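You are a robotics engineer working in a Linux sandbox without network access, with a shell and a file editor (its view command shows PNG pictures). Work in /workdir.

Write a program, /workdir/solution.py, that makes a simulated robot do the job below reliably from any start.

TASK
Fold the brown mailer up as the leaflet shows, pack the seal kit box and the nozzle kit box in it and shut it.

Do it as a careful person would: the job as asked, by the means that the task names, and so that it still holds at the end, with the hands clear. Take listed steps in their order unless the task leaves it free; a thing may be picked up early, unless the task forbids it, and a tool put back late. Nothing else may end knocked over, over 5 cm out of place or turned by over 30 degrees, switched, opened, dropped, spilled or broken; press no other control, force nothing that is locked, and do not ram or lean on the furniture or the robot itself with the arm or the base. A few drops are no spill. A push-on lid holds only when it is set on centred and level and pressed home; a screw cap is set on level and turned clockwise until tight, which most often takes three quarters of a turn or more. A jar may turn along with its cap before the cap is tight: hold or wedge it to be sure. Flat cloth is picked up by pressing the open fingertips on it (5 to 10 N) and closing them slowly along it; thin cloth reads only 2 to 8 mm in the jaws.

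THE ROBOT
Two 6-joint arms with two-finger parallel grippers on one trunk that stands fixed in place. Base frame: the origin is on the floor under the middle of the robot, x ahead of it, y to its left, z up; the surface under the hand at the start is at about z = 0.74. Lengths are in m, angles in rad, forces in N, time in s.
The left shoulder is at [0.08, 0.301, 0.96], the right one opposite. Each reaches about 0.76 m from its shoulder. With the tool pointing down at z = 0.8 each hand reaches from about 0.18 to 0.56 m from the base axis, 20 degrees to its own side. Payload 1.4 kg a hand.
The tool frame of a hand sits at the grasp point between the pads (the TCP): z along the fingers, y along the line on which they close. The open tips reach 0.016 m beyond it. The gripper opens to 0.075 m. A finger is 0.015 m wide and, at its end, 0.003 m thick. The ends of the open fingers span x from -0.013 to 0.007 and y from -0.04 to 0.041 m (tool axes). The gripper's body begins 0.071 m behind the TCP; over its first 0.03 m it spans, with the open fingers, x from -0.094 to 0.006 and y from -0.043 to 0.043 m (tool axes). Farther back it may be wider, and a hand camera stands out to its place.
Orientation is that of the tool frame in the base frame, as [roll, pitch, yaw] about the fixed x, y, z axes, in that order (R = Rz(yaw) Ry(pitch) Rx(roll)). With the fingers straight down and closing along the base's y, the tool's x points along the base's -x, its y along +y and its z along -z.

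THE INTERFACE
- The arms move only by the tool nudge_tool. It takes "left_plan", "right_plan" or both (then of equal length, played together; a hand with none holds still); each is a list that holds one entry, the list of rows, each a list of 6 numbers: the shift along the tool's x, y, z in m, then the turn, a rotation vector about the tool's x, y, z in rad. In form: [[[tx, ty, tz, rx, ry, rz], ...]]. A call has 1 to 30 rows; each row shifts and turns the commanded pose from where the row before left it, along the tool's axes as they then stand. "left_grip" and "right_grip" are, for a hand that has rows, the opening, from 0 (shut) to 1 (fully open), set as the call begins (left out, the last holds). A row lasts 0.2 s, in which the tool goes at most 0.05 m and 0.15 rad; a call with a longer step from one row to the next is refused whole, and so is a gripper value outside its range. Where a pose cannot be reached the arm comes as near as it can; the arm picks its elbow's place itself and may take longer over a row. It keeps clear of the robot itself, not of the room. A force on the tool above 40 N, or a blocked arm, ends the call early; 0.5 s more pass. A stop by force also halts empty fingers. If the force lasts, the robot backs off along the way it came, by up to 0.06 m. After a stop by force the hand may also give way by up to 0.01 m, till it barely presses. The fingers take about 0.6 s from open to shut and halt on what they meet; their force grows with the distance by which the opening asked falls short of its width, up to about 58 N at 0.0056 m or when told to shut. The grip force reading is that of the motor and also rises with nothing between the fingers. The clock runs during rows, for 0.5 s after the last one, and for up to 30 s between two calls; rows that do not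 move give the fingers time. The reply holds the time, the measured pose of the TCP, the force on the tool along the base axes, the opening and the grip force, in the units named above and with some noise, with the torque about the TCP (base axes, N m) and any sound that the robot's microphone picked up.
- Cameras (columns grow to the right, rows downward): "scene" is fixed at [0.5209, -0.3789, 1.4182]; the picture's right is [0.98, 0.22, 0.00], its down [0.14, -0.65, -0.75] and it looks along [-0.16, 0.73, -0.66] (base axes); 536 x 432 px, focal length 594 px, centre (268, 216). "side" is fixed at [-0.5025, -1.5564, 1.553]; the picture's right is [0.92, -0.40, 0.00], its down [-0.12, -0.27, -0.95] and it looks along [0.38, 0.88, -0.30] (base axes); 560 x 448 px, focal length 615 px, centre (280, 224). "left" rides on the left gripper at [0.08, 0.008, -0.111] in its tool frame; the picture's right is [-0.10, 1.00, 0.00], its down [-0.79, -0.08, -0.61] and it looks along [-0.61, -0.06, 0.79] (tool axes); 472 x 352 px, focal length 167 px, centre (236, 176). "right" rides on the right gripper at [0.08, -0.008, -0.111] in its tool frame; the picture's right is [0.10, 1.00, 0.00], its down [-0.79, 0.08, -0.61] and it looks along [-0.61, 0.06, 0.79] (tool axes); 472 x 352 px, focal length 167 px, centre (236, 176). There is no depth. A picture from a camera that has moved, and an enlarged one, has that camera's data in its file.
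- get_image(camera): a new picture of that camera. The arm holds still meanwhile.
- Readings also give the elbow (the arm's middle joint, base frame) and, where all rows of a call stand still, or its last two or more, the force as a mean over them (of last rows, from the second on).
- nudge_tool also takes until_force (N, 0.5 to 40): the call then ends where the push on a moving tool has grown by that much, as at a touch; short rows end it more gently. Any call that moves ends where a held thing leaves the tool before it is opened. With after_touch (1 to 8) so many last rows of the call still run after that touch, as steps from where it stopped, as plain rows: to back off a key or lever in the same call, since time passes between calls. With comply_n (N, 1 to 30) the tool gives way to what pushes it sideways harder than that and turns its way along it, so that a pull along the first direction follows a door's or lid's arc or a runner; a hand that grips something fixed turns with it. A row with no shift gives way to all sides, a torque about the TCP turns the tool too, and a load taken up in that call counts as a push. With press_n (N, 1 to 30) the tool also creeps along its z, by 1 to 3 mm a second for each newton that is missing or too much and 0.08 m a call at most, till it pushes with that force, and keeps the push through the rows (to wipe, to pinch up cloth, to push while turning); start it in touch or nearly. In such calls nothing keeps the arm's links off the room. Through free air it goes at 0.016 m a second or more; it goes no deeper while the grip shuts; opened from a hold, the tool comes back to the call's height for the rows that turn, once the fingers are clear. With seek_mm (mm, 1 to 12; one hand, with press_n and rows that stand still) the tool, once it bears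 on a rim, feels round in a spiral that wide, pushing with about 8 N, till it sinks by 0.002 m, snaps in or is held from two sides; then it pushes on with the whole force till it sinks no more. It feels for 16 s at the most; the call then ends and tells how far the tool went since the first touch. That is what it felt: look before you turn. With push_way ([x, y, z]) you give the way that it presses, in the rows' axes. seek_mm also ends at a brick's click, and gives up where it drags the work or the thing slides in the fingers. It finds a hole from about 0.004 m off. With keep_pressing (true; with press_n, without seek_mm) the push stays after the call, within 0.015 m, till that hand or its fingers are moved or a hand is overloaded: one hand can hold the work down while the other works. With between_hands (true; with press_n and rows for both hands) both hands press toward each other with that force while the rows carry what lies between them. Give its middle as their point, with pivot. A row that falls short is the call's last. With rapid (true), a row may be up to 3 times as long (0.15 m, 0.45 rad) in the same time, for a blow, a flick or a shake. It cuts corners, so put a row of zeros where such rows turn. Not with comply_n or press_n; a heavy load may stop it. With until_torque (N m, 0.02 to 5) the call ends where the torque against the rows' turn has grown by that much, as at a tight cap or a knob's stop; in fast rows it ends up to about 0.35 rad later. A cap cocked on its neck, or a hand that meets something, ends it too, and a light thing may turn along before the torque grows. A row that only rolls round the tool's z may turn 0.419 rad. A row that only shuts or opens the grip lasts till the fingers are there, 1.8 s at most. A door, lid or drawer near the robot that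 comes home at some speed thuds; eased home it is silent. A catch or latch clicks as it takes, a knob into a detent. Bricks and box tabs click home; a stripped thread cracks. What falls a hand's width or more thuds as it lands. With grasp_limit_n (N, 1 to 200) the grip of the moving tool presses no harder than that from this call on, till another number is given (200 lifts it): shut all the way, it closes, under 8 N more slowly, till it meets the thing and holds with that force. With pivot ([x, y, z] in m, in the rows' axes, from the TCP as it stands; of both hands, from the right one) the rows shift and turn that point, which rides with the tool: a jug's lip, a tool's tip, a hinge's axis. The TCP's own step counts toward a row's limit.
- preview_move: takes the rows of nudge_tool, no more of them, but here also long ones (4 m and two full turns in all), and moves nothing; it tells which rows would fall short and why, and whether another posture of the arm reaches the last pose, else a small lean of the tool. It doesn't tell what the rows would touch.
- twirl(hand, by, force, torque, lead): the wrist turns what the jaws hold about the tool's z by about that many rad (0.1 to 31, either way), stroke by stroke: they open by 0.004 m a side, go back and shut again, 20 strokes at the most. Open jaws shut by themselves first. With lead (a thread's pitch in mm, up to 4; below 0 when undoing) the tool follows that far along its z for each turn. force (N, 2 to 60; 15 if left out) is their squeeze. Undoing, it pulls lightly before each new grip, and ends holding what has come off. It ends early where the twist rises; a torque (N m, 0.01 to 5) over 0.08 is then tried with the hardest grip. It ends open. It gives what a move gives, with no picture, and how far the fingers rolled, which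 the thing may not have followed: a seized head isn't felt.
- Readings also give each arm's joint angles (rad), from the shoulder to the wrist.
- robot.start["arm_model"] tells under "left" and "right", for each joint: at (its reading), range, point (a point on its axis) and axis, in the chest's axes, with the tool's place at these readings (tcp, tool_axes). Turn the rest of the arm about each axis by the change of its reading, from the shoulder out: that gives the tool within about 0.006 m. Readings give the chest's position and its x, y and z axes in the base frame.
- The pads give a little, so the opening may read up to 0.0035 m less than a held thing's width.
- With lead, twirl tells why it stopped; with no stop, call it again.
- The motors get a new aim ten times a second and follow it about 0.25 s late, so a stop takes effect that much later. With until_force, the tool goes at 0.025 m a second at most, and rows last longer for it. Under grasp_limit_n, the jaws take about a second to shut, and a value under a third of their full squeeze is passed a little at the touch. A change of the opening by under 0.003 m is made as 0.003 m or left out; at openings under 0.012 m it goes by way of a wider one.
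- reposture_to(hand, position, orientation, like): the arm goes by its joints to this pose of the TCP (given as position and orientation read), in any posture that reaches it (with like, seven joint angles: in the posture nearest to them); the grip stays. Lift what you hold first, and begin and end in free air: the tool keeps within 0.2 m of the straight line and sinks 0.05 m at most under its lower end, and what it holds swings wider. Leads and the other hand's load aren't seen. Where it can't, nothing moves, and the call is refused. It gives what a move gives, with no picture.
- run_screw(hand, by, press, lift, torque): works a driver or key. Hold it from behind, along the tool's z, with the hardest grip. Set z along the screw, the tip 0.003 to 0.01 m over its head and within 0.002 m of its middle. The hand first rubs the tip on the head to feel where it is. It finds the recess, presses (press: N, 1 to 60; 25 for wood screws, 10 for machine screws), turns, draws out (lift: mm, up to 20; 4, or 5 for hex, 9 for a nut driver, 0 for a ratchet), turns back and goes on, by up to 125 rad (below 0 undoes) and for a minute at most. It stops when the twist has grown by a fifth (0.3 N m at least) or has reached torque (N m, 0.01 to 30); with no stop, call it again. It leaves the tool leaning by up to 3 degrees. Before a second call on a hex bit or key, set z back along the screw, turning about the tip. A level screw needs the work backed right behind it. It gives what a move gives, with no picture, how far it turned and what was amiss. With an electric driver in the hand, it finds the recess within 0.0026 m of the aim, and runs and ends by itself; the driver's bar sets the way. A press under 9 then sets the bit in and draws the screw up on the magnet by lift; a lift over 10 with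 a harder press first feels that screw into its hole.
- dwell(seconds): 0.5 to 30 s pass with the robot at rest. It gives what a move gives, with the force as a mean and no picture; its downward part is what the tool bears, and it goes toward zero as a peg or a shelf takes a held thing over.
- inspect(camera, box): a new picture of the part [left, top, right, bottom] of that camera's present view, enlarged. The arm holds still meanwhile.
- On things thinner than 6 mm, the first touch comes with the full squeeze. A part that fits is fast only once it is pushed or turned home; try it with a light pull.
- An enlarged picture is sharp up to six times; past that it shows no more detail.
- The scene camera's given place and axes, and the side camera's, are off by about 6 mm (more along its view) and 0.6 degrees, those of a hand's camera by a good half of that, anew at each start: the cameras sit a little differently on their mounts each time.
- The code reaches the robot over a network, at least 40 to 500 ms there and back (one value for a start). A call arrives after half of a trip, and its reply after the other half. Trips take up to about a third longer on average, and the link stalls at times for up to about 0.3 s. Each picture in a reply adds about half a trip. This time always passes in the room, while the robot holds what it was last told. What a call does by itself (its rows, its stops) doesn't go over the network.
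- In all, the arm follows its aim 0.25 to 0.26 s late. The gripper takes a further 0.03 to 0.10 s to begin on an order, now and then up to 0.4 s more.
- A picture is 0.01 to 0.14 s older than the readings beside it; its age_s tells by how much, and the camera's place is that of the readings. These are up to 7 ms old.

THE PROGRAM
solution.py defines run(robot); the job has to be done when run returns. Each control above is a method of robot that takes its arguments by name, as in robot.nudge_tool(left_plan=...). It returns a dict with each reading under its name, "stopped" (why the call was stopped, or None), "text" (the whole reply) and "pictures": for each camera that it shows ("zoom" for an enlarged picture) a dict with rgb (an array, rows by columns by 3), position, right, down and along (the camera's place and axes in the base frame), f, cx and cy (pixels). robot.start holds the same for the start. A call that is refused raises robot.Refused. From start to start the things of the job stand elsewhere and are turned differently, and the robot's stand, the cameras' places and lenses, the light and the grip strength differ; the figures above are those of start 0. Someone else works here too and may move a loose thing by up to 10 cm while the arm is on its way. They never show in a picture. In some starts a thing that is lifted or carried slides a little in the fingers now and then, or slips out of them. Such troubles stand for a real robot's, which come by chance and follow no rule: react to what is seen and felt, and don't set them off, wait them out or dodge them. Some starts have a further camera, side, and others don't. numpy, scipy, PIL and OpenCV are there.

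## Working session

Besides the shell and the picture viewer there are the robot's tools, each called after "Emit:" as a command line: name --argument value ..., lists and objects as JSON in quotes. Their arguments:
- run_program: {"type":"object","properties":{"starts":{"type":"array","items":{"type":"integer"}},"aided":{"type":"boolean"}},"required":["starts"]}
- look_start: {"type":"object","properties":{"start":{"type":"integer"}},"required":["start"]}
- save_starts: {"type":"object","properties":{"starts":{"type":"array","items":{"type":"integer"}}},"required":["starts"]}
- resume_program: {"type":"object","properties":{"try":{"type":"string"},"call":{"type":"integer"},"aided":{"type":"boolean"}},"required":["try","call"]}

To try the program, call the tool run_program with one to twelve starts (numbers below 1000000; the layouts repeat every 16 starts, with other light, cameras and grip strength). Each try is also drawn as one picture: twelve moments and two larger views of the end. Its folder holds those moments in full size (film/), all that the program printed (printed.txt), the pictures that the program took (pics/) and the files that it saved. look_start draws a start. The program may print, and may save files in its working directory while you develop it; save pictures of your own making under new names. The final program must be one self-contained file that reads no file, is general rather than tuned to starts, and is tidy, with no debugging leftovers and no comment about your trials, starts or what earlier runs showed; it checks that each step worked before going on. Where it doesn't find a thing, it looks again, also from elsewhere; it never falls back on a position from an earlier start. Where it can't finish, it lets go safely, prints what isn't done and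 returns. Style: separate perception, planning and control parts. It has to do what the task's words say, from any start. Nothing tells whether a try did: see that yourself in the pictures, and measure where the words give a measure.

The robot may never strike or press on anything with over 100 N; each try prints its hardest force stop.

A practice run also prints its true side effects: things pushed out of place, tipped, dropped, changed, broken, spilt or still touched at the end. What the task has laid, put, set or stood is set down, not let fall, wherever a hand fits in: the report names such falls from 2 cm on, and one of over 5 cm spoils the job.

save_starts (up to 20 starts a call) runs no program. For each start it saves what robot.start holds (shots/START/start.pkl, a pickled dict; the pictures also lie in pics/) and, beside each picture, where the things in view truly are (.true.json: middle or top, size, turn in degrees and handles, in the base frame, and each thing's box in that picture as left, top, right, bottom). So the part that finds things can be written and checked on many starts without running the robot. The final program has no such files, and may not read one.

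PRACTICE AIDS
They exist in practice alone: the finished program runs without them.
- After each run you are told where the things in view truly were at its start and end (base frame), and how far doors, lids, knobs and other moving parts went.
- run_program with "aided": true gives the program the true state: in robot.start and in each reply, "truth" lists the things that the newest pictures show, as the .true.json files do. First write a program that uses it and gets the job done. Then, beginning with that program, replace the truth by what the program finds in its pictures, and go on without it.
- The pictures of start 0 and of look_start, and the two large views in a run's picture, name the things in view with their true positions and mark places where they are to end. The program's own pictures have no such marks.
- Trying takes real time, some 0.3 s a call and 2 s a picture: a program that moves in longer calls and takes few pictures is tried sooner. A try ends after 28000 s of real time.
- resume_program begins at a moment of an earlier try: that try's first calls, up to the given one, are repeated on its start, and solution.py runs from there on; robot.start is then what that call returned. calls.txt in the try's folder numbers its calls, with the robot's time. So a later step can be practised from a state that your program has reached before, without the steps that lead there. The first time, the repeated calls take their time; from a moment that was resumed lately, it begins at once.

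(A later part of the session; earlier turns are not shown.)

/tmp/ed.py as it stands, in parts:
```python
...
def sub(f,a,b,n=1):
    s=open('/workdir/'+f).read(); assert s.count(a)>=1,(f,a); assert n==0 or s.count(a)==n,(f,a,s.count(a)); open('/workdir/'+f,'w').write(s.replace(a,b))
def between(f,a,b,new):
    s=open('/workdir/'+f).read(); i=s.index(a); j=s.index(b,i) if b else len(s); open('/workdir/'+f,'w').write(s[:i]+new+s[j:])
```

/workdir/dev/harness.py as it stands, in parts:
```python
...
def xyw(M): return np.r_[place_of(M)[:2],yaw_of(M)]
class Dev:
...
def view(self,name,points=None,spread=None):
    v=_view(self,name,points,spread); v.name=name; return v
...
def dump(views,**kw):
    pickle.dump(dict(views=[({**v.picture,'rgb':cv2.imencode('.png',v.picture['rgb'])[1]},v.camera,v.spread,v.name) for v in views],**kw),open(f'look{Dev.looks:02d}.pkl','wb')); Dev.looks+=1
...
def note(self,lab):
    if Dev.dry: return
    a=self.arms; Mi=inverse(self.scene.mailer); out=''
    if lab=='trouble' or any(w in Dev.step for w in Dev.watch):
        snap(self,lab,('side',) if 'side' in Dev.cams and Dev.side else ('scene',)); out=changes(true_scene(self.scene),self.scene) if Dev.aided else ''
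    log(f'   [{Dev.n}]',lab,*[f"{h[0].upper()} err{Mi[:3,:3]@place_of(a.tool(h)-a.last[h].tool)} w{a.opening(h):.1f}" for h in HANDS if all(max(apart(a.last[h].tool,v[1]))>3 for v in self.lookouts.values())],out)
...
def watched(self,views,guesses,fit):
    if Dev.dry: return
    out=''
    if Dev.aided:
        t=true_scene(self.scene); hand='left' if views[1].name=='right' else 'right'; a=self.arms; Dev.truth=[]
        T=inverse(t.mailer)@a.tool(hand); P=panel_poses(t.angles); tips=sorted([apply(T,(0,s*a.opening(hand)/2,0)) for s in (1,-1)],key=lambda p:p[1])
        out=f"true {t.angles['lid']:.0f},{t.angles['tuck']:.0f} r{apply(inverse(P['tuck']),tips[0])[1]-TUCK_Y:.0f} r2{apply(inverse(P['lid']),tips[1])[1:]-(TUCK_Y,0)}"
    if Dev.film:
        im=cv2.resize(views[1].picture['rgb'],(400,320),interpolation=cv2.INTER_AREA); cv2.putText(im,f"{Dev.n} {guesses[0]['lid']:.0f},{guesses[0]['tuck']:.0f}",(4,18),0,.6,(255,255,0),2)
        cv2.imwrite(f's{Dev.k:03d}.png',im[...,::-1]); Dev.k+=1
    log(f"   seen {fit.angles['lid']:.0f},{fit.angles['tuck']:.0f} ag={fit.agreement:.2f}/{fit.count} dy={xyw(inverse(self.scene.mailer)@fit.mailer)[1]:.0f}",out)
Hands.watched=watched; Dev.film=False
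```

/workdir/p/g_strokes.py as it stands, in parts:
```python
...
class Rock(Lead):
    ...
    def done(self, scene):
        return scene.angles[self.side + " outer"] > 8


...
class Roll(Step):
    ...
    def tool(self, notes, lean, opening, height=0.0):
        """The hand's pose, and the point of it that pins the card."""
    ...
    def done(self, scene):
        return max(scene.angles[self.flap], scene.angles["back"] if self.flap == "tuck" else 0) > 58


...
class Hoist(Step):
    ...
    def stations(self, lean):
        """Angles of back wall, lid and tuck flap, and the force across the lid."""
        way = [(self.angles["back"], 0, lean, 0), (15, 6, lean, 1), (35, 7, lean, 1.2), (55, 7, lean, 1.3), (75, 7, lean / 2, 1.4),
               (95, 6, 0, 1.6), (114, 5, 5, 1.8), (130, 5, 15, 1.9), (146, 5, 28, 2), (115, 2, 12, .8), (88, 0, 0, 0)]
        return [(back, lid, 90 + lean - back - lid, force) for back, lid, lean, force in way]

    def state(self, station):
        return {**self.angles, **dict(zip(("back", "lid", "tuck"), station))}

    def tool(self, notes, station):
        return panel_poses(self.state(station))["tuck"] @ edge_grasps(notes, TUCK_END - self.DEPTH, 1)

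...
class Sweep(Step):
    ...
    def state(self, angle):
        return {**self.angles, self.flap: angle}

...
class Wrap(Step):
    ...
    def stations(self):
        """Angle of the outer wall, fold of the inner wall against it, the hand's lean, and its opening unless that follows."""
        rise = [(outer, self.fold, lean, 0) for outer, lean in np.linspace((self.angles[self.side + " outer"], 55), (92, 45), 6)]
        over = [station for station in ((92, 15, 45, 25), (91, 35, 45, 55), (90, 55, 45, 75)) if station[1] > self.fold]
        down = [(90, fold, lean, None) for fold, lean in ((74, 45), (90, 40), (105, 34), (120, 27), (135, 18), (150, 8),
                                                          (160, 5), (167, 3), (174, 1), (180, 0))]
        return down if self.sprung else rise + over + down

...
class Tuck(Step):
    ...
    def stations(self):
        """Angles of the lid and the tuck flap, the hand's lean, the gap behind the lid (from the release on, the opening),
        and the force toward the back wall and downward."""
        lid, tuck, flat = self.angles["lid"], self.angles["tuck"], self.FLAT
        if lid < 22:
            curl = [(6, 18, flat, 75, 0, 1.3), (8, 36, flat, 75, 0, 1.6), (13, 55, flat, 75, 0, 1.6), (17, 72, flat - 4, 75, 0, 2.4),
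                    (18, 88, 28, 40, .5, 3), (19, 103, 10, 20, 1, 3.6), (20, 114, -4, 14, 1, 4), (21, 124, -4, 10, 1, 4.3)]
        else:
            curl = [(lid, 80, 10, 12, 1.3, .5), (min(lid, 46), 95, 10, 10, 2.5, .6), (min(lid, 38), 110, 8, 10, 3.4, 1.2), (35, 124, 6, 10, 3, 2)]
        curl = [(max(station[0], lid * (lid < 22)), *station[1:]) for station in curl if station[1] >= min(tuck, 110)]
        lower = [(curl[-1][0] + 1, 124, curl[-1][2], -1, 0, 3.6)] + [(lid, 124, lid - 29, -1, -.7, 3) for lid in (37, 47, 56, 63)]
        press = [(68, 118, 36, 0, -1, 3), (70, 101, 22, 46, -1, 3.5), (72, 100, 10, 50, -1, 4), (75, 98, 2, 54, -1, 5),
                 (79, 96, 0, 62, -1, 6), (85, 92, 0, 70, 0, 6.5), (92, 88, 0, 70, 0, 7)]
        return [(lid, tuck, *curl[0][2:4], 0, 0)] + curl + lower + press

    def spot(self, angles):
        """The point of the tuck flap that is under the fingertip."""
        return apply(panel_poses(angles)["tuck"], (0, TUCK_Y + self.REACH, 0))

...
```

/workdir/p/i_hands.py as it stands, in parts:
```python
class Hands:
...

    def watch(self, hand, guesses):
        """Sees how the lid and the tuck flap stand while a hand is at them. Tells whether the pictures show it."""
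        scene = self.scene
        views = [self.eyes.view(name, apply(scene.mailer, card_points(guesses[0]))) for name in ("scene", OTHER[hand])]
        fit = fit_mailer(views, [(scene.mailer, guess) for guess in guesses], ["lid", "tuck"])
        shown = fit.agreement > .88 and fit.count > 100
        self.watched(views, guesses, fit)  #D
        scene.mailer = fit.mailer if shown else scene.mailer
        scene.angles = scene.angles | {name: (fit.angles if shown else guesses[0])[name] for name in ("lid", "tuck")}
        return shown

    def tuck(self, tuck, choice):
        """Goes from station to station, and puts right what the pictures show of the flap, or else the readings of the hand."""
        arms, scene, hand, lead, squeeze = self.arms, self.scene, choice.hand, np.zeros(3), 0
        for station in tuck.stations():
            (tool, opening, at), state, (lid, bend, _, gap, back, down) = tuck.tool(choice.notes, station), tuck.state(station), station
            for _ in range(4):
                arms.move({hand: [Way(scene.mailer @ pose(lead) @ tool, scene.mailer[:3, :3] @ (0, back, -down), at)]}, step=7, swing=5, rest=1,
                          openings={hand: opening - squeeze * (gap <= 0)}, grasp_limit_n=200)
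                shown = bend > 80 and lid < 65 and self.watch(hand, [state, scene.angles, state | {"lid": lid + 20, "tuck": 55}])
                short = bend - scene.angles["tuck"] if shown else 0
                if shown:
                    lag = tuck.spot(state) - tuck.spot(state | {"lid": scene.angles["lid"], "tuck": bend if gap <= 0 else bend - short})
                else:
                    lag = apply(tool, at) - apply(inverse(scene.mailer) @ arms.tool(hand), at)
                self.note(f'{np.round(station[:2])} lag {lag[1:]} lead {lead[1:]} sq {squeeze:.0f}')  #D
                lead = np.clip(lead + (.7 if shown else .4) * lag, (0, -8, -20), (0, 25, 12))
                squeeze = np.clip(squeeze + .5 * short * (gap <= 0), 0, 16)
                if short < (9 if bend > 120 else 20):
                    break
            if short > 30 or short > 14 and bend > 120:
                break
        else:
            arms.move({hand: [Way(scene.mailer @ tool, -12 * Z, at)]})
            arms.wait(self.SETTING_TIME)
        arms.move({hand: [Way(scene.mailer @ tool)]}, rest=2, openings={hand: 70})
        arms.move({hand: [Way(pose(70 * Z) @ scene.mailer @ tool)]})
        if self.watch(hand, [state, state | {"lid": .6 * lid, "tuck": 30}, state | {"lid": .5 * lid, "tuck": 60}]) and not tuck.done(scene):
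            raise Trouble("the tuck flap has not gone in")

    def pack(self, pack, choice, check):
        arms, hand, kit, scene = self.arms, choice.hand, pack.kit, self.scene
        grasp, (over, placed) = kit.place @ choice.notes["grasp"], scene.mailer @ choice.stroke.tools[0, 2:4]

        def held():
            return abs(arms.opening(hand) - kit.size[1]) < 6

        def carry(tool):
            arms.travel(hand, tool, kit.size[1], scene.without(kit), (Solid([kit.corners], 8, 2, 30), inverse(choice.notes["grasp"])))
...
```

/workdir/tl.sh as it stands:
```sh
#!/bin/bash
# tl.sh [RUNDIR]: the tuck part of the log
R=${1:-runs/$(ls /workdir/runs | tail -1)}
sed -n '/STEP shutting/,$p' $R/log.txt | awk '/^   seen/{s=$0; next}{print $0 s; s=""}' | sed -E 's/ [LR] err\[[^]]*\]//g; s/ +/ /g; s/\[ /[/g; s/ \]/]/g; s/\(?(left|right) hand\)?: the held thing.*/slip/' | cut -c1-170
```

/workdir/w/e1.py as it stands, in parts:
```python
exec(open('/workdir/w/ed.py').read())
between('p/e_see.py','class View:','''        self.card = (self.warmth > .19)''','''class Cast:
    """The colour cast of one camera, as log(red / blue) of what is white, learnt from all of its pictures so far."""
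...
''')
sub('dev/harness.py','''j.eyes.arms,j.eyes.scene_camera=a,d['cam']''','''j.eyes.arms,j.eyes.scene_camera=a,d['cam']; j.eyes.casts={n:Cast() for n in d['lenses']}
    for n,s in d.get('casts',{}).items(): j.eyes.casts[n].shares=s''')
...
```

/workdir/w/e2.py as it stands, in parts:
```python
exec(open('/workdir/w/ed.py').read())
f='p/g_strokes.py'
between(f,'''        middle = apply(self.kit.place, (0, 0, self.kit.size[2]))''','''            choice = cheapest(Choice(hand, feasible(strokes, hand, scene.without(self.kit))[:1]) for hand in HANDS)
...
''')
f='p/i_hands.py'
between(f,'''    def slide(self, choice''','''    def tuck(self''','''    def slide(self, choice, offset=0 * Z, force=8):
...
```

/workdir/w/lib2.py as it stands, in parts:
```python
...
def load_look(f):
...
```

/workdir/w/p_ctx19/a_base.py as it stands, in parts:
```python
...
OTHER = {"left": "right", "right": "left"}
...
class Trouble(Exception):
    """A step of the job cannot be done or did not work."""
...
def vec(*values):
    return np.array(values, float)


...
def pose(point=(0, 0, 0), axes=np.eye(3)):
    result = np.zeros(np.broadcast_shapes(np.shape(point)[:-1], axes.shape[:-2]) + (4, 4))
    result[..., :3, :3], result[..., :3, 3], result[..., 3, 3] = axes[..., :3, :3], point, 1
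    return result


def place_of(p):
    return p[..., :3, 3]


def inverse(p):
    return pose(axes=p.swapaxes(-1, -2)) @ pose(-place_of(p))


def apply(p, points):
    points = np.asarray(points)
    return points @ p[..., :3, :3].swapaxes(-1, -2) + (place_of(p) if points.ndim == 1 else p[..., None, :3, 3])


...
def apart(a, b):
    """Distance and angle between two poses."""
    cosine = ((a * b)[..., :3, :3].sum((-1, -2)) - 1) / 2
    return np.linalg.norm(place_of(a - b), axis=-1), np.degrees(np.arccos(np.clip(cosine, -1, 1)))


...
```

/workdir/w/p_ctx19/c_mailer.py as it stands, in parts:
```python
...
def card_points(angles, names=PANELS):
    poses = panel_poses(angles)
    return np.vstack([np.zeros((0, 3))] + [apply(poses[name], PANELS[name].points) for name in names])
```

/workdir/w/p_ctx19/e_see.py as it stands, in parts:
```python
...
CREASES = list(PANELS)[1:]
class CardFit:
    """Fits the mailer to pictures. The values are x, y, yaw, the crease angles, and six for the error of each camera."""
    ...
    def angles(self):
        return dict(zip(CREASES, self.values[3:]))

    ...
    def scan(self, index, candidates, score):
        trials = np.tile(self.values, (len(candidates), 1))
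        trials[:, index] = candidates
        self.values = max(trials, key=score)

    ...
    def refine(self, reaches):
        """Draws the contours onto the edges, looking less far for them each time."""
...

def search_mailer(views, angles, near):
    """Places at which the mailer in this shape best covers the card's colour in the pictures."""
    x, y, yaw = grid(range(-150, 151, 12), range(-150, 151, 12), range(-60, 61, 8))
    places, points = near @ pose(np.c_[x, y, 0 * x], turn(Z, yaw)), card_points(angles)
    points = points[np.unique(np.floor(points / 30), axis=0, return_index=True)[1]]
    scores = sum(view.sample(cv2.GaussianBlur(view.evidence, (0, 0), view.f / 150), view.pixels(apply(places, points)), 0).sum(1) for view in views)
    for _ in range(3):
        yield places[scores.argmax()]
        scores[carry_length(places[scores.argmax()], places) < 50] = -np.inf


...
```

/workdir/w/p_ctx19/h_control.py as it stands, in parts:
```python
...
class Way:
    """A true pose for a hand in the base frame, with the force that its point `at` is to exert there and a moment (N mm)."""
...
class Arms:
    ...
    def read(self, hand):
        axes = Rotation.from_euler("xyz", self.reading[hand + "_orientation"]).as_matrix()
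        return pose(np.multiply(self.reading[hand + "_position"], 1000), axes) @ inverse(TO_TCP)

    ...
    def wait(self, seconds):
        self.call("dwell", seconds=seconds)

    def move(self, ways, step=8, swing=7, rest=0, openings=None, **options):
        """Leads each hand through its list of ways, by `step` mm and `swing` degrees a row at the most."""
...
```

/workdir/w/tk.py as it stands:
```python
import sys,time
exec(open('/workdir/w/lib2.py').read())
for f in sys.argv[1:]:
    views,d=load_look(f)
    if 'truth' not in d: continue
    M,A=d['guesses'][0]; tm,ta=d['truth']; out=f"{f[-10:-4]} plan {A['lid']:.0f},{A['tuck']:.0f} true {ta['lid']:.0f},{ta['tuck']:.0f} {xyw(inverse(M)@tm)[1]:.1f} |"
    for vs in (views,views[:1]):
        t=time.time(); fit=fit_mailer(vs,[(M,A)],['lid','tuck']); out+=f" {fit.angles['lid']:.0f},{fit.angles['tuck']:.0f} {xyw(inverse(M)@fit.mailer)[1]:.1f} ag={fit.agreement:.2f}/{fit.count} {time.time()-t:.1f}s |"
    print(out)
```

View /workdir/w/a.png

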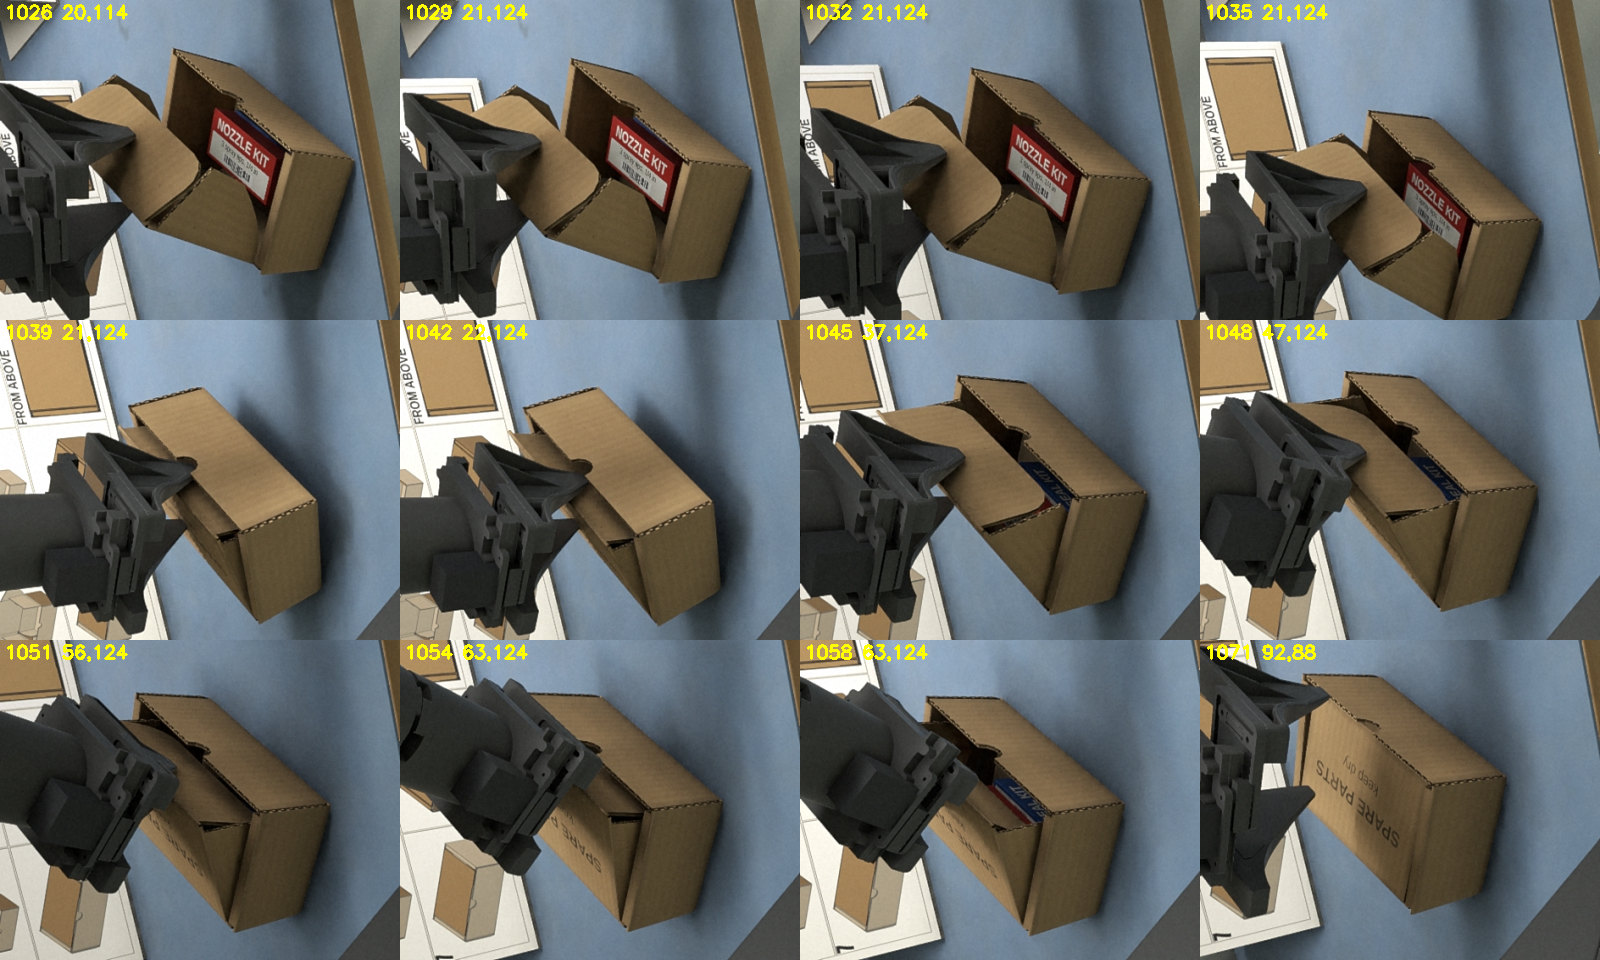

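```bash
cd /workdir && grep -E "^   \[10(2[69]|3|4|5|6)|settled|stopped" runs/096_start86/log.txt | sed -E 's/lag \[[^]]*\]//' | cut -c1-150; grep -n "def command_for" -A22 p/b_arm.py; cat p/d_calib.py | sed -n 1,50p
```

```text
   [1026] [ 20 114]  lead [ 5.8 -3.4] sq 0 R err[ 2.7 -1.8  0.1] w56.1 
   [1029] [ 21 124]  lead [ 7.1 -2.6] sq 0 R err[ 2.9 -1.8  0.3] w48.3 
   [1032] [ 21 124]  lead [11.6 -4.7] sq 0 R err[ 1.9 -1.  -1.1] w48.1 
   [1035] [ 21 124]  lead [ 25. -20.] sq 0 R err[-3.2 10.5 -1.8] w48.9 
   ! 1036 stopped in row 9 (right hand): the held thing left the tool; the commanded pose is now the measured one
   [1039] [ 21 124]  lead [ 25. -20.] sq 0 R err[  4.6 -22.8 -24.6] w48.5 
   [1042] [ 22 124]  lead [24.1 -1.3] sq 0 R err[  4.9 -12.6 -37.8] w38.6 
   [1045] [ 37 124]  lead [19.5 12. ] sq 0 R err[  2.5 -14.4 -22.7] w37.8 
   [1048] [ 47 124]  lead [25. 12.] sq 4 R err[  5.5 -18.8 -19.8] w32.3 
   [1051] [ 56 124]  lead [25. 12.] sq 4 R err[  5.  -17.3 -20.9] w32.3 
   [1054] [ 63 124]  lead [25. 12.] sq 1 R err[  4.9 -17.7 -23.5] w37.0 
   ! 1055 stopped in row 3 (right hand): the held thing left the tool; the commanded pose is now the measured one
   [1058] [ 63 124]  lead [19.6 12. ] sq 16 R err[  3.   -8.6 -11.4] w20.6 
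   [1059] [ 68 118]  lead [19.8 12. ] sq 16 R err[  3.3 -18.1 -14.8] w26.2 
   [1060] [ 70 101]  lead [19.5 12. ] sq 16 R err[  1.8 -16.  -15.4] w46.2 
   [1061] [ 72 100]  lead [17.9 12. ] sq 16 R err[ -0.3 -13.8 -14.7] w50.2 
   [1062] [75 98]  lead [16.1 12. ] sq 16 R err[  3.9 -26.8 -33.5] w54.4 
   [1063] [79 96]  lead [20.4 12. ] sq 16 R err[  4.  -28.2 -30.5] w62.4 
   [1064] [85 92]  lead [23.5 12. ] sq 16 R err[  4.3 -28.9 -24.2] w70.3 
   [1065] [92 88]  lead [25. 12.] sq 16 R err[  4.6 -31.  -17.1] w70.3 
   settled right 13.41 2.92
   settled right 18.51 3.93
63:def command_for(hand, q, force, at=0 * Z, moment=0 * Z, effort=1.0):
64-    """The joint angles to ask of the soft arm so that, at q, this point of the hand exerts this force and the hand this moment."""
65-    axes, points, tool = joint_axes(hand, q)
66-    lead = (np.cross(axes, apply(tool, at)[..., None, :] - points) @ force + axes @ moment) / JOINT_STIFFNESS
67-    distance, angle = apart(tool, forward(hand, q + lead))
68-    lead /= np.maximum(np.maximum(distance / MOST_LEAD[0], angle / MOST_LEAD[1]) / effort, 1)[..., None]
69-    return np.clip(q + lead, JOINT_LOW + (.02, .02, .3, .02, .02, .02), JOINT_HIGH - .02)
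70-
71-
72-def gravity_torque(hand, q):
73-    """The joints' load in N m."""
74-    axes, o, tool = joint_axes(hand, q)
75-    masses = [(1.2, (o[1] + o[2]) / 2, 2), (1.0, (o[2] + o[3]) / 2, 3), (.45, (o[3] + o[4]) / 2, 4),
76-              (.4, o[4], 5), (.7, apply(tool, (-40, 0, -106)), 6)]
77-    torque = np.zeros(6)
78-    for mass, centre, carried_by in masses:
79-        lever = (centre - o[:carried_by]) / 1000
80-        torque[:carried_by] += 9.81 * mass * (lever[:, 0] * axes[:carried_by, 1] - lever[:, 1] * axes[:carried_by, 0])
81-    return torque
82-
83-
84-def finger_pieces():
85-    """A finger, its pad in the plane y = 0 and its back toward +y."""
# ======================================================================================
# Perception: where the hands truly are
# ======================================================================================

class ArmModel:
    """Maps an arm's readings to the true pose of its hand and camera, and true poses to commands.

    Parameters: joint offsets (6), shift (3) and tilt (2) of the shoulder, link lengths (2), sag per load (4),
    play in the wrist (2), shift (3) and turn (3) of the camera on its mount.
    """
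    USUAL = np.r_[[0] * 10, -.012, -1.7, -2, .0005, 0, .004, .003, .002, .001, [0] * 6]
    SPREAD = np.r_[[.05] * 6, [12] * 3, [.015] * 2, 2, 2, .001, .001, .003, .004, .0015, .0015, [4] * 3, [.006] * 3]

    def __init__(self, hand, mount):
        self.hand, self.mount, self.values = hand, mount, self.USUAL.copy()
        self.sightings, self.misfits = [], []

    def tool(self, q, values=None, load=None):
        v = self.values if values is None else values
        load = gravity_torque(self.hand, q) if load is None else load
        q = q + v[:6]
        q[..., 1:5] += v[13:17] * (load[..., 1:5] - (7, 5, 0, 0))
        q[..., 3:5] += v[17:19] * np.tanh(load[..., 3:5] / .03)
        base = pose(SHOULDER[self.hand] + v[6:9]) @ rotation(X, v[9]) @ rotation(Y, v[10]) @ pose(-SHOULDER[self.hand])
        return base @ links(self.hand, q, v[11:13])[3]

    def camera(self, q, values=None, load=None):
        v = self.values if values is None else values
        return self.tool(q, v, load) @ pose(v[19:22]) @ self.mount @ from_rotvec(v[22:25])

    def command(self, target):
        """The joint readings at which the hand is truly at this pose."""
        aim = target
        for _ in range(4):
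            q = solve(self.hand, aim)
            aim = forward(self.hand, q) @ inverse(self.tool(q)) @ target
        return solve(self.hand, aim)

    def fit(self, sightings):
        """Fits the parameters to the sightings: pairs of joint readings and the camera's true pose."""
        self.sightings, self.misfits = sightings, []
        if not sightings:
            return
        q, cameras = map(np.array, zip(*sightings))
        load = np.array([gravity_torque(self.hand, joints) for joints in q])

        def misses(steps):
            change = self.mount @ inverse(cameras) @ self.camera(q, self.USUAL + steps * self.SPREAD, load) @ inverse(self.mount)
            return np.r_[np.c_[place_of(change), 200 * to_rotvec(change)].ravel() / .7, steps]
```

```bash
cd /workdir && python3 - <<'E'
exec(open('/workdir/w/ed.py').read())
sub('p/g_strokes.py','''(19, 103, 10, 20, 1, 3.6), (20, 114, -4, 14, 1, 4), (21, 124, -4, 10, 1, 4.3)]''','''(19, 103, 10, 20, 1, 3.6), (20, 115, -4, 10, 1, 4)]''')
sub('p/g_strokes.py','''(min(lid, 38), 110, 8, 10, 3.4, 1.2), (35, 124, 6, 10, 3, 2)]''','''(min(lid, 38), 106, 8, 10, 3.4, 1.2), (35, 115, 6, 10, 3, 2)]''')
sub('p/g_strokes.py','''        lower = [(curl[-1][0] + 1, 124, curl[-1][2], -1, 0, 3.6)] + [(lid, 124, lid - 29, -1, -.7, 3) for lid in (37, 47, 56, 63)]''',
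'''        wedge = curl[-1][0]
        lower = [(lid, tuck, lid - 27, -1, -.5, 3.3) for lid, tuck in ((wedge + 3, 119), (max(wedge + 6, 35), 124), (46, 124), (55, 124), (63, 122))]''')
between('p/i_hands.py','''    def watch(self''','''    def pack(self''','''    def watch(self, hand, guesses):
        """Sees how the lid and the tuck flap stand while a hand is at them. Tells whether the pictures show it."""
        scene = self.scene
        views = [self.eyes.view(name, apply(scene.mailer, card_points(guesses[0]))) for name in ("scene", OTHER[hand])]
        fit = follow_lid(views, scene.mailer, guesses)
        shown = fit.agreement > .88 and fit.count > 100 and fit.doubts.max() < 4
        self.watched(views, guesses, fit)  #D
        scene.mailer = fit.mailer if shown else scene.mailer
        scene.angles = scene.angles | {name: (fit.angles if shown else guesses[0])[name] for name in ("lid", "tuck")}
        return shown

    def tuck(self, tuck, choice):
        """Goes from station to station, and puts right what the pictures show of the flap, or else the readings of the hand."""
        arms, scene, hand, lead, squeeze = self.arms, self.scene, choice.hand, np.zeros(3), 0
        for station in tuck.stations():
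            (tool, opening, at), state, (lid, bend, _, gap, back, down) = tuck.tool(choice.notes, station), tuck.state(station), station
            wedged = gap <= 0
            for _ in range(3):
                mailer = scene.mailer
                arms.move({hand: [Way(mailer @ pose(lead) @ tool, mailer[:3, :3] @ (0, back, -down), at)]}, step=7, swing=5, rest=1,
                          openings={hand: opening - squeeze * wedged}, grasp_limit_n=200)
                shown = bend > 100 and lid < 60 and self.watch(hand, [state, state | {"lid": lid + 25, "tuck": 60}])
                short = bend - scene.angles["tuck"] if shown else 0
                if shown:
                    lag = tuck.spot(state) - tuck.spot(state | {"lid": scene.angles["lid"], "tuck": bend if wedged else bend - short})
                else:
                    lag = apply(tool, at) - apply(inverse(mailer) @ arms.tool(hand), at)
                self.note(f'{np.round(station[:2])} lag {lag[1:]} lead {lead[1:]} sq {squeeze:.0f}')  #D
                lead = np.clip(lead + (.7 if shown else .4) * lag - place_of(inverse(mailer) @ scene.mailer), (0, -15, -15), (0, 20, 20))
                squeeze = np.clip(squeeze + .5 * short * wedged, 0, 14)
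                if short < (6 if bend > 110 else 20) or short > 35:
                    break
            if short > (14 if bend > 110 else 35):
                break
        else:
            arms.move({hand: [Way(scene.mailer @ tool, -12 * Z, at)]})
            arms.wait(self.SETTING_TIME)
        arms.move({hand: [Way(scene.mailer @ tool)]}, rest=2, openings={hand: 70})
        arms.move({hand: [Way(pose(70 * Z) @ scene.mailer @ tool)]})
        self.note(f'risen {apart(arms.aim[hand], arms.read(hand))}')  #D
        guesses = [state, state | {"lid": .6 * lid, "tuck": 30}, state | {"lid": .5 * lid, "tuck": 60}]
        if self.watch(hand, guesses) and not tuck.done(scene):
            raise Trouble("the tuck flap has not gone in")

''')
sub('p/e_see.py','''def search_mailer(''','''def follow_lid(views, mailer, guesses):
    """Fits the lid and the tuck flap near the best of some guesses. A hand may hide much of them."""
    fits = [CardFit(views, mailer, angles, (10, 2), {"lid": 12, "tuck": 15}) for angles in guesses]
    for fit in fits:
        for index, most in ((1, 24), (3 + CREASES.index("lid"), 15), (1, 8), (3 + CREASES.index("tuck"), 18)):
            fit.scan(index, fit.values[index] + most * np.linspace(-1, 1, 7)[[3, 2, 4, 1, 5, 0, 6]], fit.likeness)
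        fit.refine((10, 7, 5, 4, 3, 3))
    return max(fits, key=lambda fit: fit.count * fit.agreement + 15 * (fit is fits[0]))


def search_mailer(''')
sub('dev/harness.py','''    if Dev.film:
''','''    if Dev.aided: dump(views,guesses=[(self.scene.mailer,g) for g in guesses],loose=['lid','tuck'],truth=(t.mailer,t.angles))
    if Dev.film:
''')
sub('dev/harness.py','''/{fit.count} dy=''','''/{fit.count}/{fit.doubts.max():.1f} dy=''')
open('/workdir/w/tk.py','w').write('''import sys,time
exec(open('/workdir/w/lib2.py').read())
for f in sys.argv[1:]:
    views,d=load_look(f)
    if 'truth' not in d: continue
    M,A=d['guesses'][0]; G=[g for _,g in d['guesses']]; G+=[A|{'lid':A['lid']+25,'tuck':60}]*(len(G)==1); tm,ta=d['truth']; out=f"{f[-24:-4]} plan {A['lid']:.0f},{A['tuck']:.0f} true {ta['lid']:.0f},{ta['tuck']:.0f} {xyw(inverse(M)@tm)[1]:.1f} |"
    for vs in (views,):
        t=time.time(); fit=follow_lid(vs,M,G); out+=f" {fit.angles['lid']:.0f},{fit.angles['tuck']:.0f} {xyw(inverse(M)@fit.mailer)[1]:.1f} ag={fit.agreement:.2f}/{fit.count} {fit.doubts[[1,5,6]]} {time.time()-t:.1f}s |"
    print(out)
''')
E
grep -n "^CREASES" p/*.py; python3 w/tk.py runs/095_start86/look*.pkl
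```

```text
p/e_see.py:160:CREASES = list(PANELS)[1:]
s/095_start86/look71 plan 17,103 true 25,86 0.8 | 27,86 -1.2 ag=0.99/355 [0.46 0.19 0.66] 0.6s |
s/095_start86/look72 plan 20,114 true 29,94 2.5 | 31,93 1.3 ag=0.99/378 [0.45 0.19 0.68] 0.6s |
s/095_start86/look73 plan 25,122 true 35,92 4.0 | 36,91 2.4 ag=0.97/350 [0.45 0.19 0.53] 0.6s |
s/095_start86/look74 plan 35,122 true 63,62 27.4 | 29,143 -6.7 ag=0.24/80 [0.52 0.8  1.07] 0.6s |
s/095_start86/look75 plan 45,122 true 68,56 27.4 | 32,117 -0.7 ag=0.22/78 [0.5  0.6  1.68] 0.6s |
s/095_start86/look76 plan 55,122 true 74,52 27.4 | 43,129 -3.2 ag=0.23/83 [0.47 0.66 1.57] 0.6s |
s/095_start86/look77 plan 63,122 true 82,51 28.5 | 51,107 2.2 ag=0.32/113 [0.46 0.81 2.53] 0.5s |
s/095_start86/look78 plan 68,118 true 83,50 28.8 | 67,113 2.1 ag=0.31/118 [0.46 0.81 2.08] 0.6s |
s/095_start86/look79 plan 70,101 true 82,39 28.8 | 62,84 0.6 ag=0.32/105 [0.48 3.1  2.61] 0.6s |
s/095_start86/look80 plan 72,100 true 82,39 28.8 | 83,86 0.8 ag=0.31/93 [0.48 1.92 0.79] 0.6s |
```

```bash
cd /workdir && python3 - <<'E'
exec(open('/workdir/w/ed.py').read())
between('p/e_see.py','''    for fit in fits:
        for index, most in ((1, 24)''','''    return max(fits, key=lambda fit: fit.count * fit.agreement''','''    for fit in fits:
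        for index, most in ((1, 36), (3 + CREASES.index("lid"), 15), (1, 9), (3 + CREASES.index("tuck"), 18)):
            fit.scan(index, fit.values[index] + most / 3 * vec(0, 1, -1, 2, -2, 3, -3), fit.overlap if index == 1 else fit.likeness)
        fit.expected = fit.values.copy()
        fit.refine((10, 7, 5, 4, 3, 3))
''')
sub('p/i_hands.py',' and fit.doubts.max() < 4','')
E
python3 w/tk.py runs/095_start86/look*.pkl;  ./b.py t7 runs/093_start86/22.st
```

```text
s/095_start86/look71 plan 17,103 true 25,86 0.8 | 27,85 -1.2 ag=0.98/355 [0.46 0.19 0.66] 0.5s |
s/095_start86/look72 plan 20,114 true 29,94 2.5 | 31,93 1.3 ag=0.99/375 [0.45 0.19 0.68] 0.5s |
s/095_start86/look73 plan 25,122 true 35,92 4.0 | 36,91 2.5 ag=0.98/352 [0.45 0.19 0.53] 0.5s |
s/095_start86/look74 plan 35,122 true 63,62 27.4 | 29,143 -6.8 ag=0.24/79 [0.52 0.8  1.09] 0.4s |
s/095_start86/look75 plan 45,122 true 68,56 27.4 | 31,115 -0.9 ag=0.22/77 [0.5  0.74 1.82] 0.4s |
s/095_start86/look76 plan 55,122 true 74,52 27.4 | 43,128 -3.5 ag=0.23/83 [0.47 0.64 1.68] 0.4s |
s/095_start86/look77 plan 63,122 true 82,51 28.5 | 49,102 1.1 ag=0.32/111 [0.47 0.81 2.67] 0.4s |
s/095_start86/look78 plan 68,118 true 83,50 28.8 | 79,74 11.5 ag=0.39/138 [0.45 0.67 1.58] 0.4s |
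s/095_start86/look79 plan 70,101 true 82,39 28.8 | 61,83 1.1 ag=0.32/106 [0.48 2.94 2.63] 0.4s |
s/095_start86/look80 plan 72,100 true 82,39 28.8 | 86,85 0.5 ag=0.30/90 [0.48 1.7  0.81] 0.4s |
```

Emit:
resume_program --try "093_start86" --call 951 --aided true

```text
start 86: the program ran to its end; ended at 2184 s after 67 calls; force stops 0; side effects: none; picture: runs/097_start86/film.png
truly, at the start (base frame, m): brown mailer middle [0.46, -0.192, 0.741], turned -107.0 degrees; seal kit box middle [0.728, -0.09, 0.75], turned 170.0 degrees; brown mailer inside top [0.464, -0.193, 0.743], turned -107.0 degrees; nozzle kit box middle [0.366, -0.459, 0.75], turned 64.0 degrees; brown mailer left front ear middle [0.413, -0.066, 0.741], turned to -0.0 degrees (shut 90.0, open 0.0); port cap middle [0.212, -0.456, 0.751], turned -135.0 degrees; brown mailer front wall middle [0.381, -0.168, 0.741], turned to 0.0 degrees (shut 90.0, open 0.0); brown mailer right front ear middle [0.351, -0.272, 0.741], turned to -0.0 degrees (shut 90.0, open 0.0); brown mailer right inner wall middle [0.406, -0.373, 0.741], turned to -0.0 degrees (shut 90.0, open 0.0); brown mailer right wall top middle [0.416, -0.34, 0.741], turned to -0.0 degrees (shut 90.0, open 0.0); inlet valve middle [0.253, -0.511, 0.753], turned -135.0 degrees; brown mailer right outer wall middle [0.426, -0.307, 0.741], turned to -0.0 degrees (shut 90.0, open 0.0); brown mailer left outer wall middle [0.495, -0.077, 0.741], turned to -0.0 degrees (shut 90.0, open 0.0); brown mailer left wall top middle [0.505, -0.044, 0.741], turned to -0.0 degrees (shut 90.0, open 0.0); brown mailer left inner wall middle [0.514, -0.011, 0.741], turned to -0.0 degrees (shut 90.0, open 0.0); port cap middle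 [0.168, -0.5, 0.751], turned -135.0 degrees
truly, at the end (base frame, m): brown mailer middle [0.444, -0.119, 0.741], turned -86.0 degrees; seal kit box middle [0.44, -0.126, 0.753], turned -85.0 degrees; brown mailer inside top [0.448, -0.119, 0.743], turned -86.0 degrees; nozzle kit box middle [0.439, -0.121, 0.773], turned 95.0 degrees; inlet valve middle [0.253, -0.511, 0.753], turned -135.0 degrees; inlet valve middle [0.295, -0.554, 0.753], turned -110.0 degrees; port cap middle [0.212, -0.456, 0.751], turned -135.0 degrees; port cap middle [0.168, -0.5, 0.751], turned -135.0 degrees; inlet valve middle [0.338, -0.596, 0.753], turned -85.0 degrees; port cap middle [0.124, -0.544, 0.751], turned -135.0 degrees; port cap middle [0.08, -0.588, 0.751], turned -135.0 degrees; leaflet middle [0.411, -0.804, 0.873], turned -135.0 degrees; brown mailer right wall top middle [0.45, -0.204, 0.804], turned to 93.3 degrees (shut 90.0, open 0.0); brown mailer right outer wall middle [0.45, -0.208, 0.773], turned to 89.6 degrees (shut 90.0, open 0.0); brown mailer left wall top middle [0.437, -0.034, 0.805], turned to 84.7 degrees (shut 90.0, open 0.0); brown mailer left outer wall middle [0.437, -0.031, 0.773], turned to 89.6 degrees (shut 90.0, open 0.0)
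truly, parts that move: brown mailer left front ear turns from 90 (shut) to 0 (open) degrees: -0 at the start, -0 to 89.4 on the way, 89.4 at the end; brown mailer front wall turns from 90 (shut) to 0 (open) degrees: 0 at the start, 0 to 89.5 on the way, 89.2 at the end; brown mailer right front ear turns from 90 (shut) to 0 (open) degrees: -0 at the start, -0 to 89.5 on the way, 89.4 at the end; brown mailer right inner wall turns from 90 (shut) to 0 (open) degrees: -0 at the start, -0 to 86 on the way, 86 at the end; brown mailer right wall top turns from 90 (shut) to 0 (open) degrees: -0 at the start, -0 to 93.8 on the way, 93.3 at the end; brown mailer right outer wall turns from 90 (shut) to 0 (open) degrees: -0 at the start, -0 to 89.6 on the way, 89.6 at the end; brown mailer left outer wall turns from 90 (shut) to 0 (open) degrees: -0 at the start, -0 to 89.6 on the way, 89.6 at the end; brown mailer left wall top turns from 90 (shut) to 0 (open) degrees: -0 at the start, -0 to 85.2 on the way, 84.7 at the end
```

```bash
cd /workdir; sed -i 's/ s\/ \[LR\] err[^;]*;//; s/s\/ \[LR\] err\\\[\[^\]\]\*\\\]\/\/g; //' tl.sh; ./tl.sh
```

```text
STEP shutting the lid right 0.2 x=0.0 flip=-1.0 pitch=0.0
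 [976] [4. -3.] lag [-0.1 -2.9] lead [0. 0.] sq 0 R err[0.2 0. 3.] w50.0 
 [977] [6 18] lag [-5.2 -4.2] lead [-0. -1.2] sq 0 R err[-1. 4.8 5.8] w55.9 
 [978] [8 36] lag [-1.6 -2.4] lead [-2.1 -2.9] sq 0 R err[-0.7 3.2 5.6] w55.9 
 [979] [13 55] lag [-0.9 1.6] lead [-2.7 -3.8] sq 0 R err[0.6 3.4 2.5] w55.9 
 [980] [17 72] lag [-0.2 -2.3] lead [-3.1 -3.2] sq 0 R err[1.2 2.9 5.8] w55.9 
 [981] [18 88] lag [2. 2.3] lead [-3.2 -4.1] sq 0 R err[2.1 1.1 2.1] w55.9 
 [984] [19 103] lag [4.9 0.9] lead [-2.4 -3.2] sq 0 R err[2. 1.5 1.2] w56.1 seen 22,99 ag=0.97/339/0.8 dy=-2 true 20,100 r36 r2[-17.8 -18.4]
 [987] [20 115] lag [-1.7 -2.7] lead [2.8 -2.6] sq 0 R err[1.5 -0.3 -0.8] w51.0 seen 18,114 ag=0.98/361/1.0 dy=1 true 16,116 r45 r2[-39. -6.6]
 [990] [23 119] lag [6.4 7.4] lead [0.3 -4.4] sq 0 R err[1.7 -4.3 -0.7] w40.5 seen 29,114 ag=0.99/365/0.9 dy=0 true 28,115 r36 r2[-38.9 0.5]
 [993] [35 124] lag [2.7 4.6] lead [4.3 0.8] sq 3 R err[1.6 -7. -2.3] w33.0 seen 39,123 ag=0.97/326/0.9 dy=-1 true 37,126 r35 r2[-36.8 2.7]
 [996] [46 124] lag [0.5 1.4] lead [7.3 4.] sq 3 R err[2.7 -6.8 -5.8] w33.6 seen 47,144 ag=0.97/295/1.7 dy=0 true 47,126 r36 r2[-37.9 1.9]
 [999] [55 124] lag [1.3 8.1] lead [7.6 5.] sq 0 R err[2.1 -7.8 -7.3] w37.2 seen 61,124 ag=0.97/354/1.1 dy=1 true 56,121 r37 r2[-37.8 1.7]
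 [1000] [63 122] lag [0.1 0.3] lead [7.9 10.7] sq 0 R err[3.2 -7.5 -11.6] w37.0 
 [1001] [68 118] lag [0.1 -4.2] lead [7.9 10.8] sq 0 R err[3.7 -7.5 -7.2] w40.7 
 [1002] [70 101] lag [-1.3 -4.7] lead [7.9 9.1] sq 0 R err[3.4 -6.8 -4.] w45.8 
 [1003] [72 100] lag [-2.3 -4.8] lead [7.4 7.2] sq 0 R err[2.7 -5.1 -2.1] w49.8 
 [1004] [75 98] lag [-0.5 0.5] lead [6.5 5.3] sq 0 R err[3. -6. -5.2] w54.0 
 [1005] [79 96] lag [-1.8 3.] lead [6.3 5.5] sq 0 R err[2.5 -4.5 -8.] w61.9 
 [1006] [85 92] lag [-5. 4.2] lead [5.6 6.7] sq 0 R err[2.1 -0.5 -10.6] w69.9 
 [1007] [92 88] lag [-4.9 1.5] lead [3.6 8.4] sq 0 R err[1.7 1.3 -9.8] w69.9 
 [1011] risen (6.040499457566271, 1.0902701519836626) R err[4.3 0.8 -4.] w69.9 
 look78 [1018] t=116 ag=0.93/687 dM=[-0.6 0.5 -0.1] lid=92 tuck=88 lw=91 rw=91 ERR [0.8 -0.5 0.2] lt+5 ri+4 seen 91,85 ag=0.99/396/1.3 dy=2 true 91,88 r-70 r2[-41.1 -66.7
took 115.73
```

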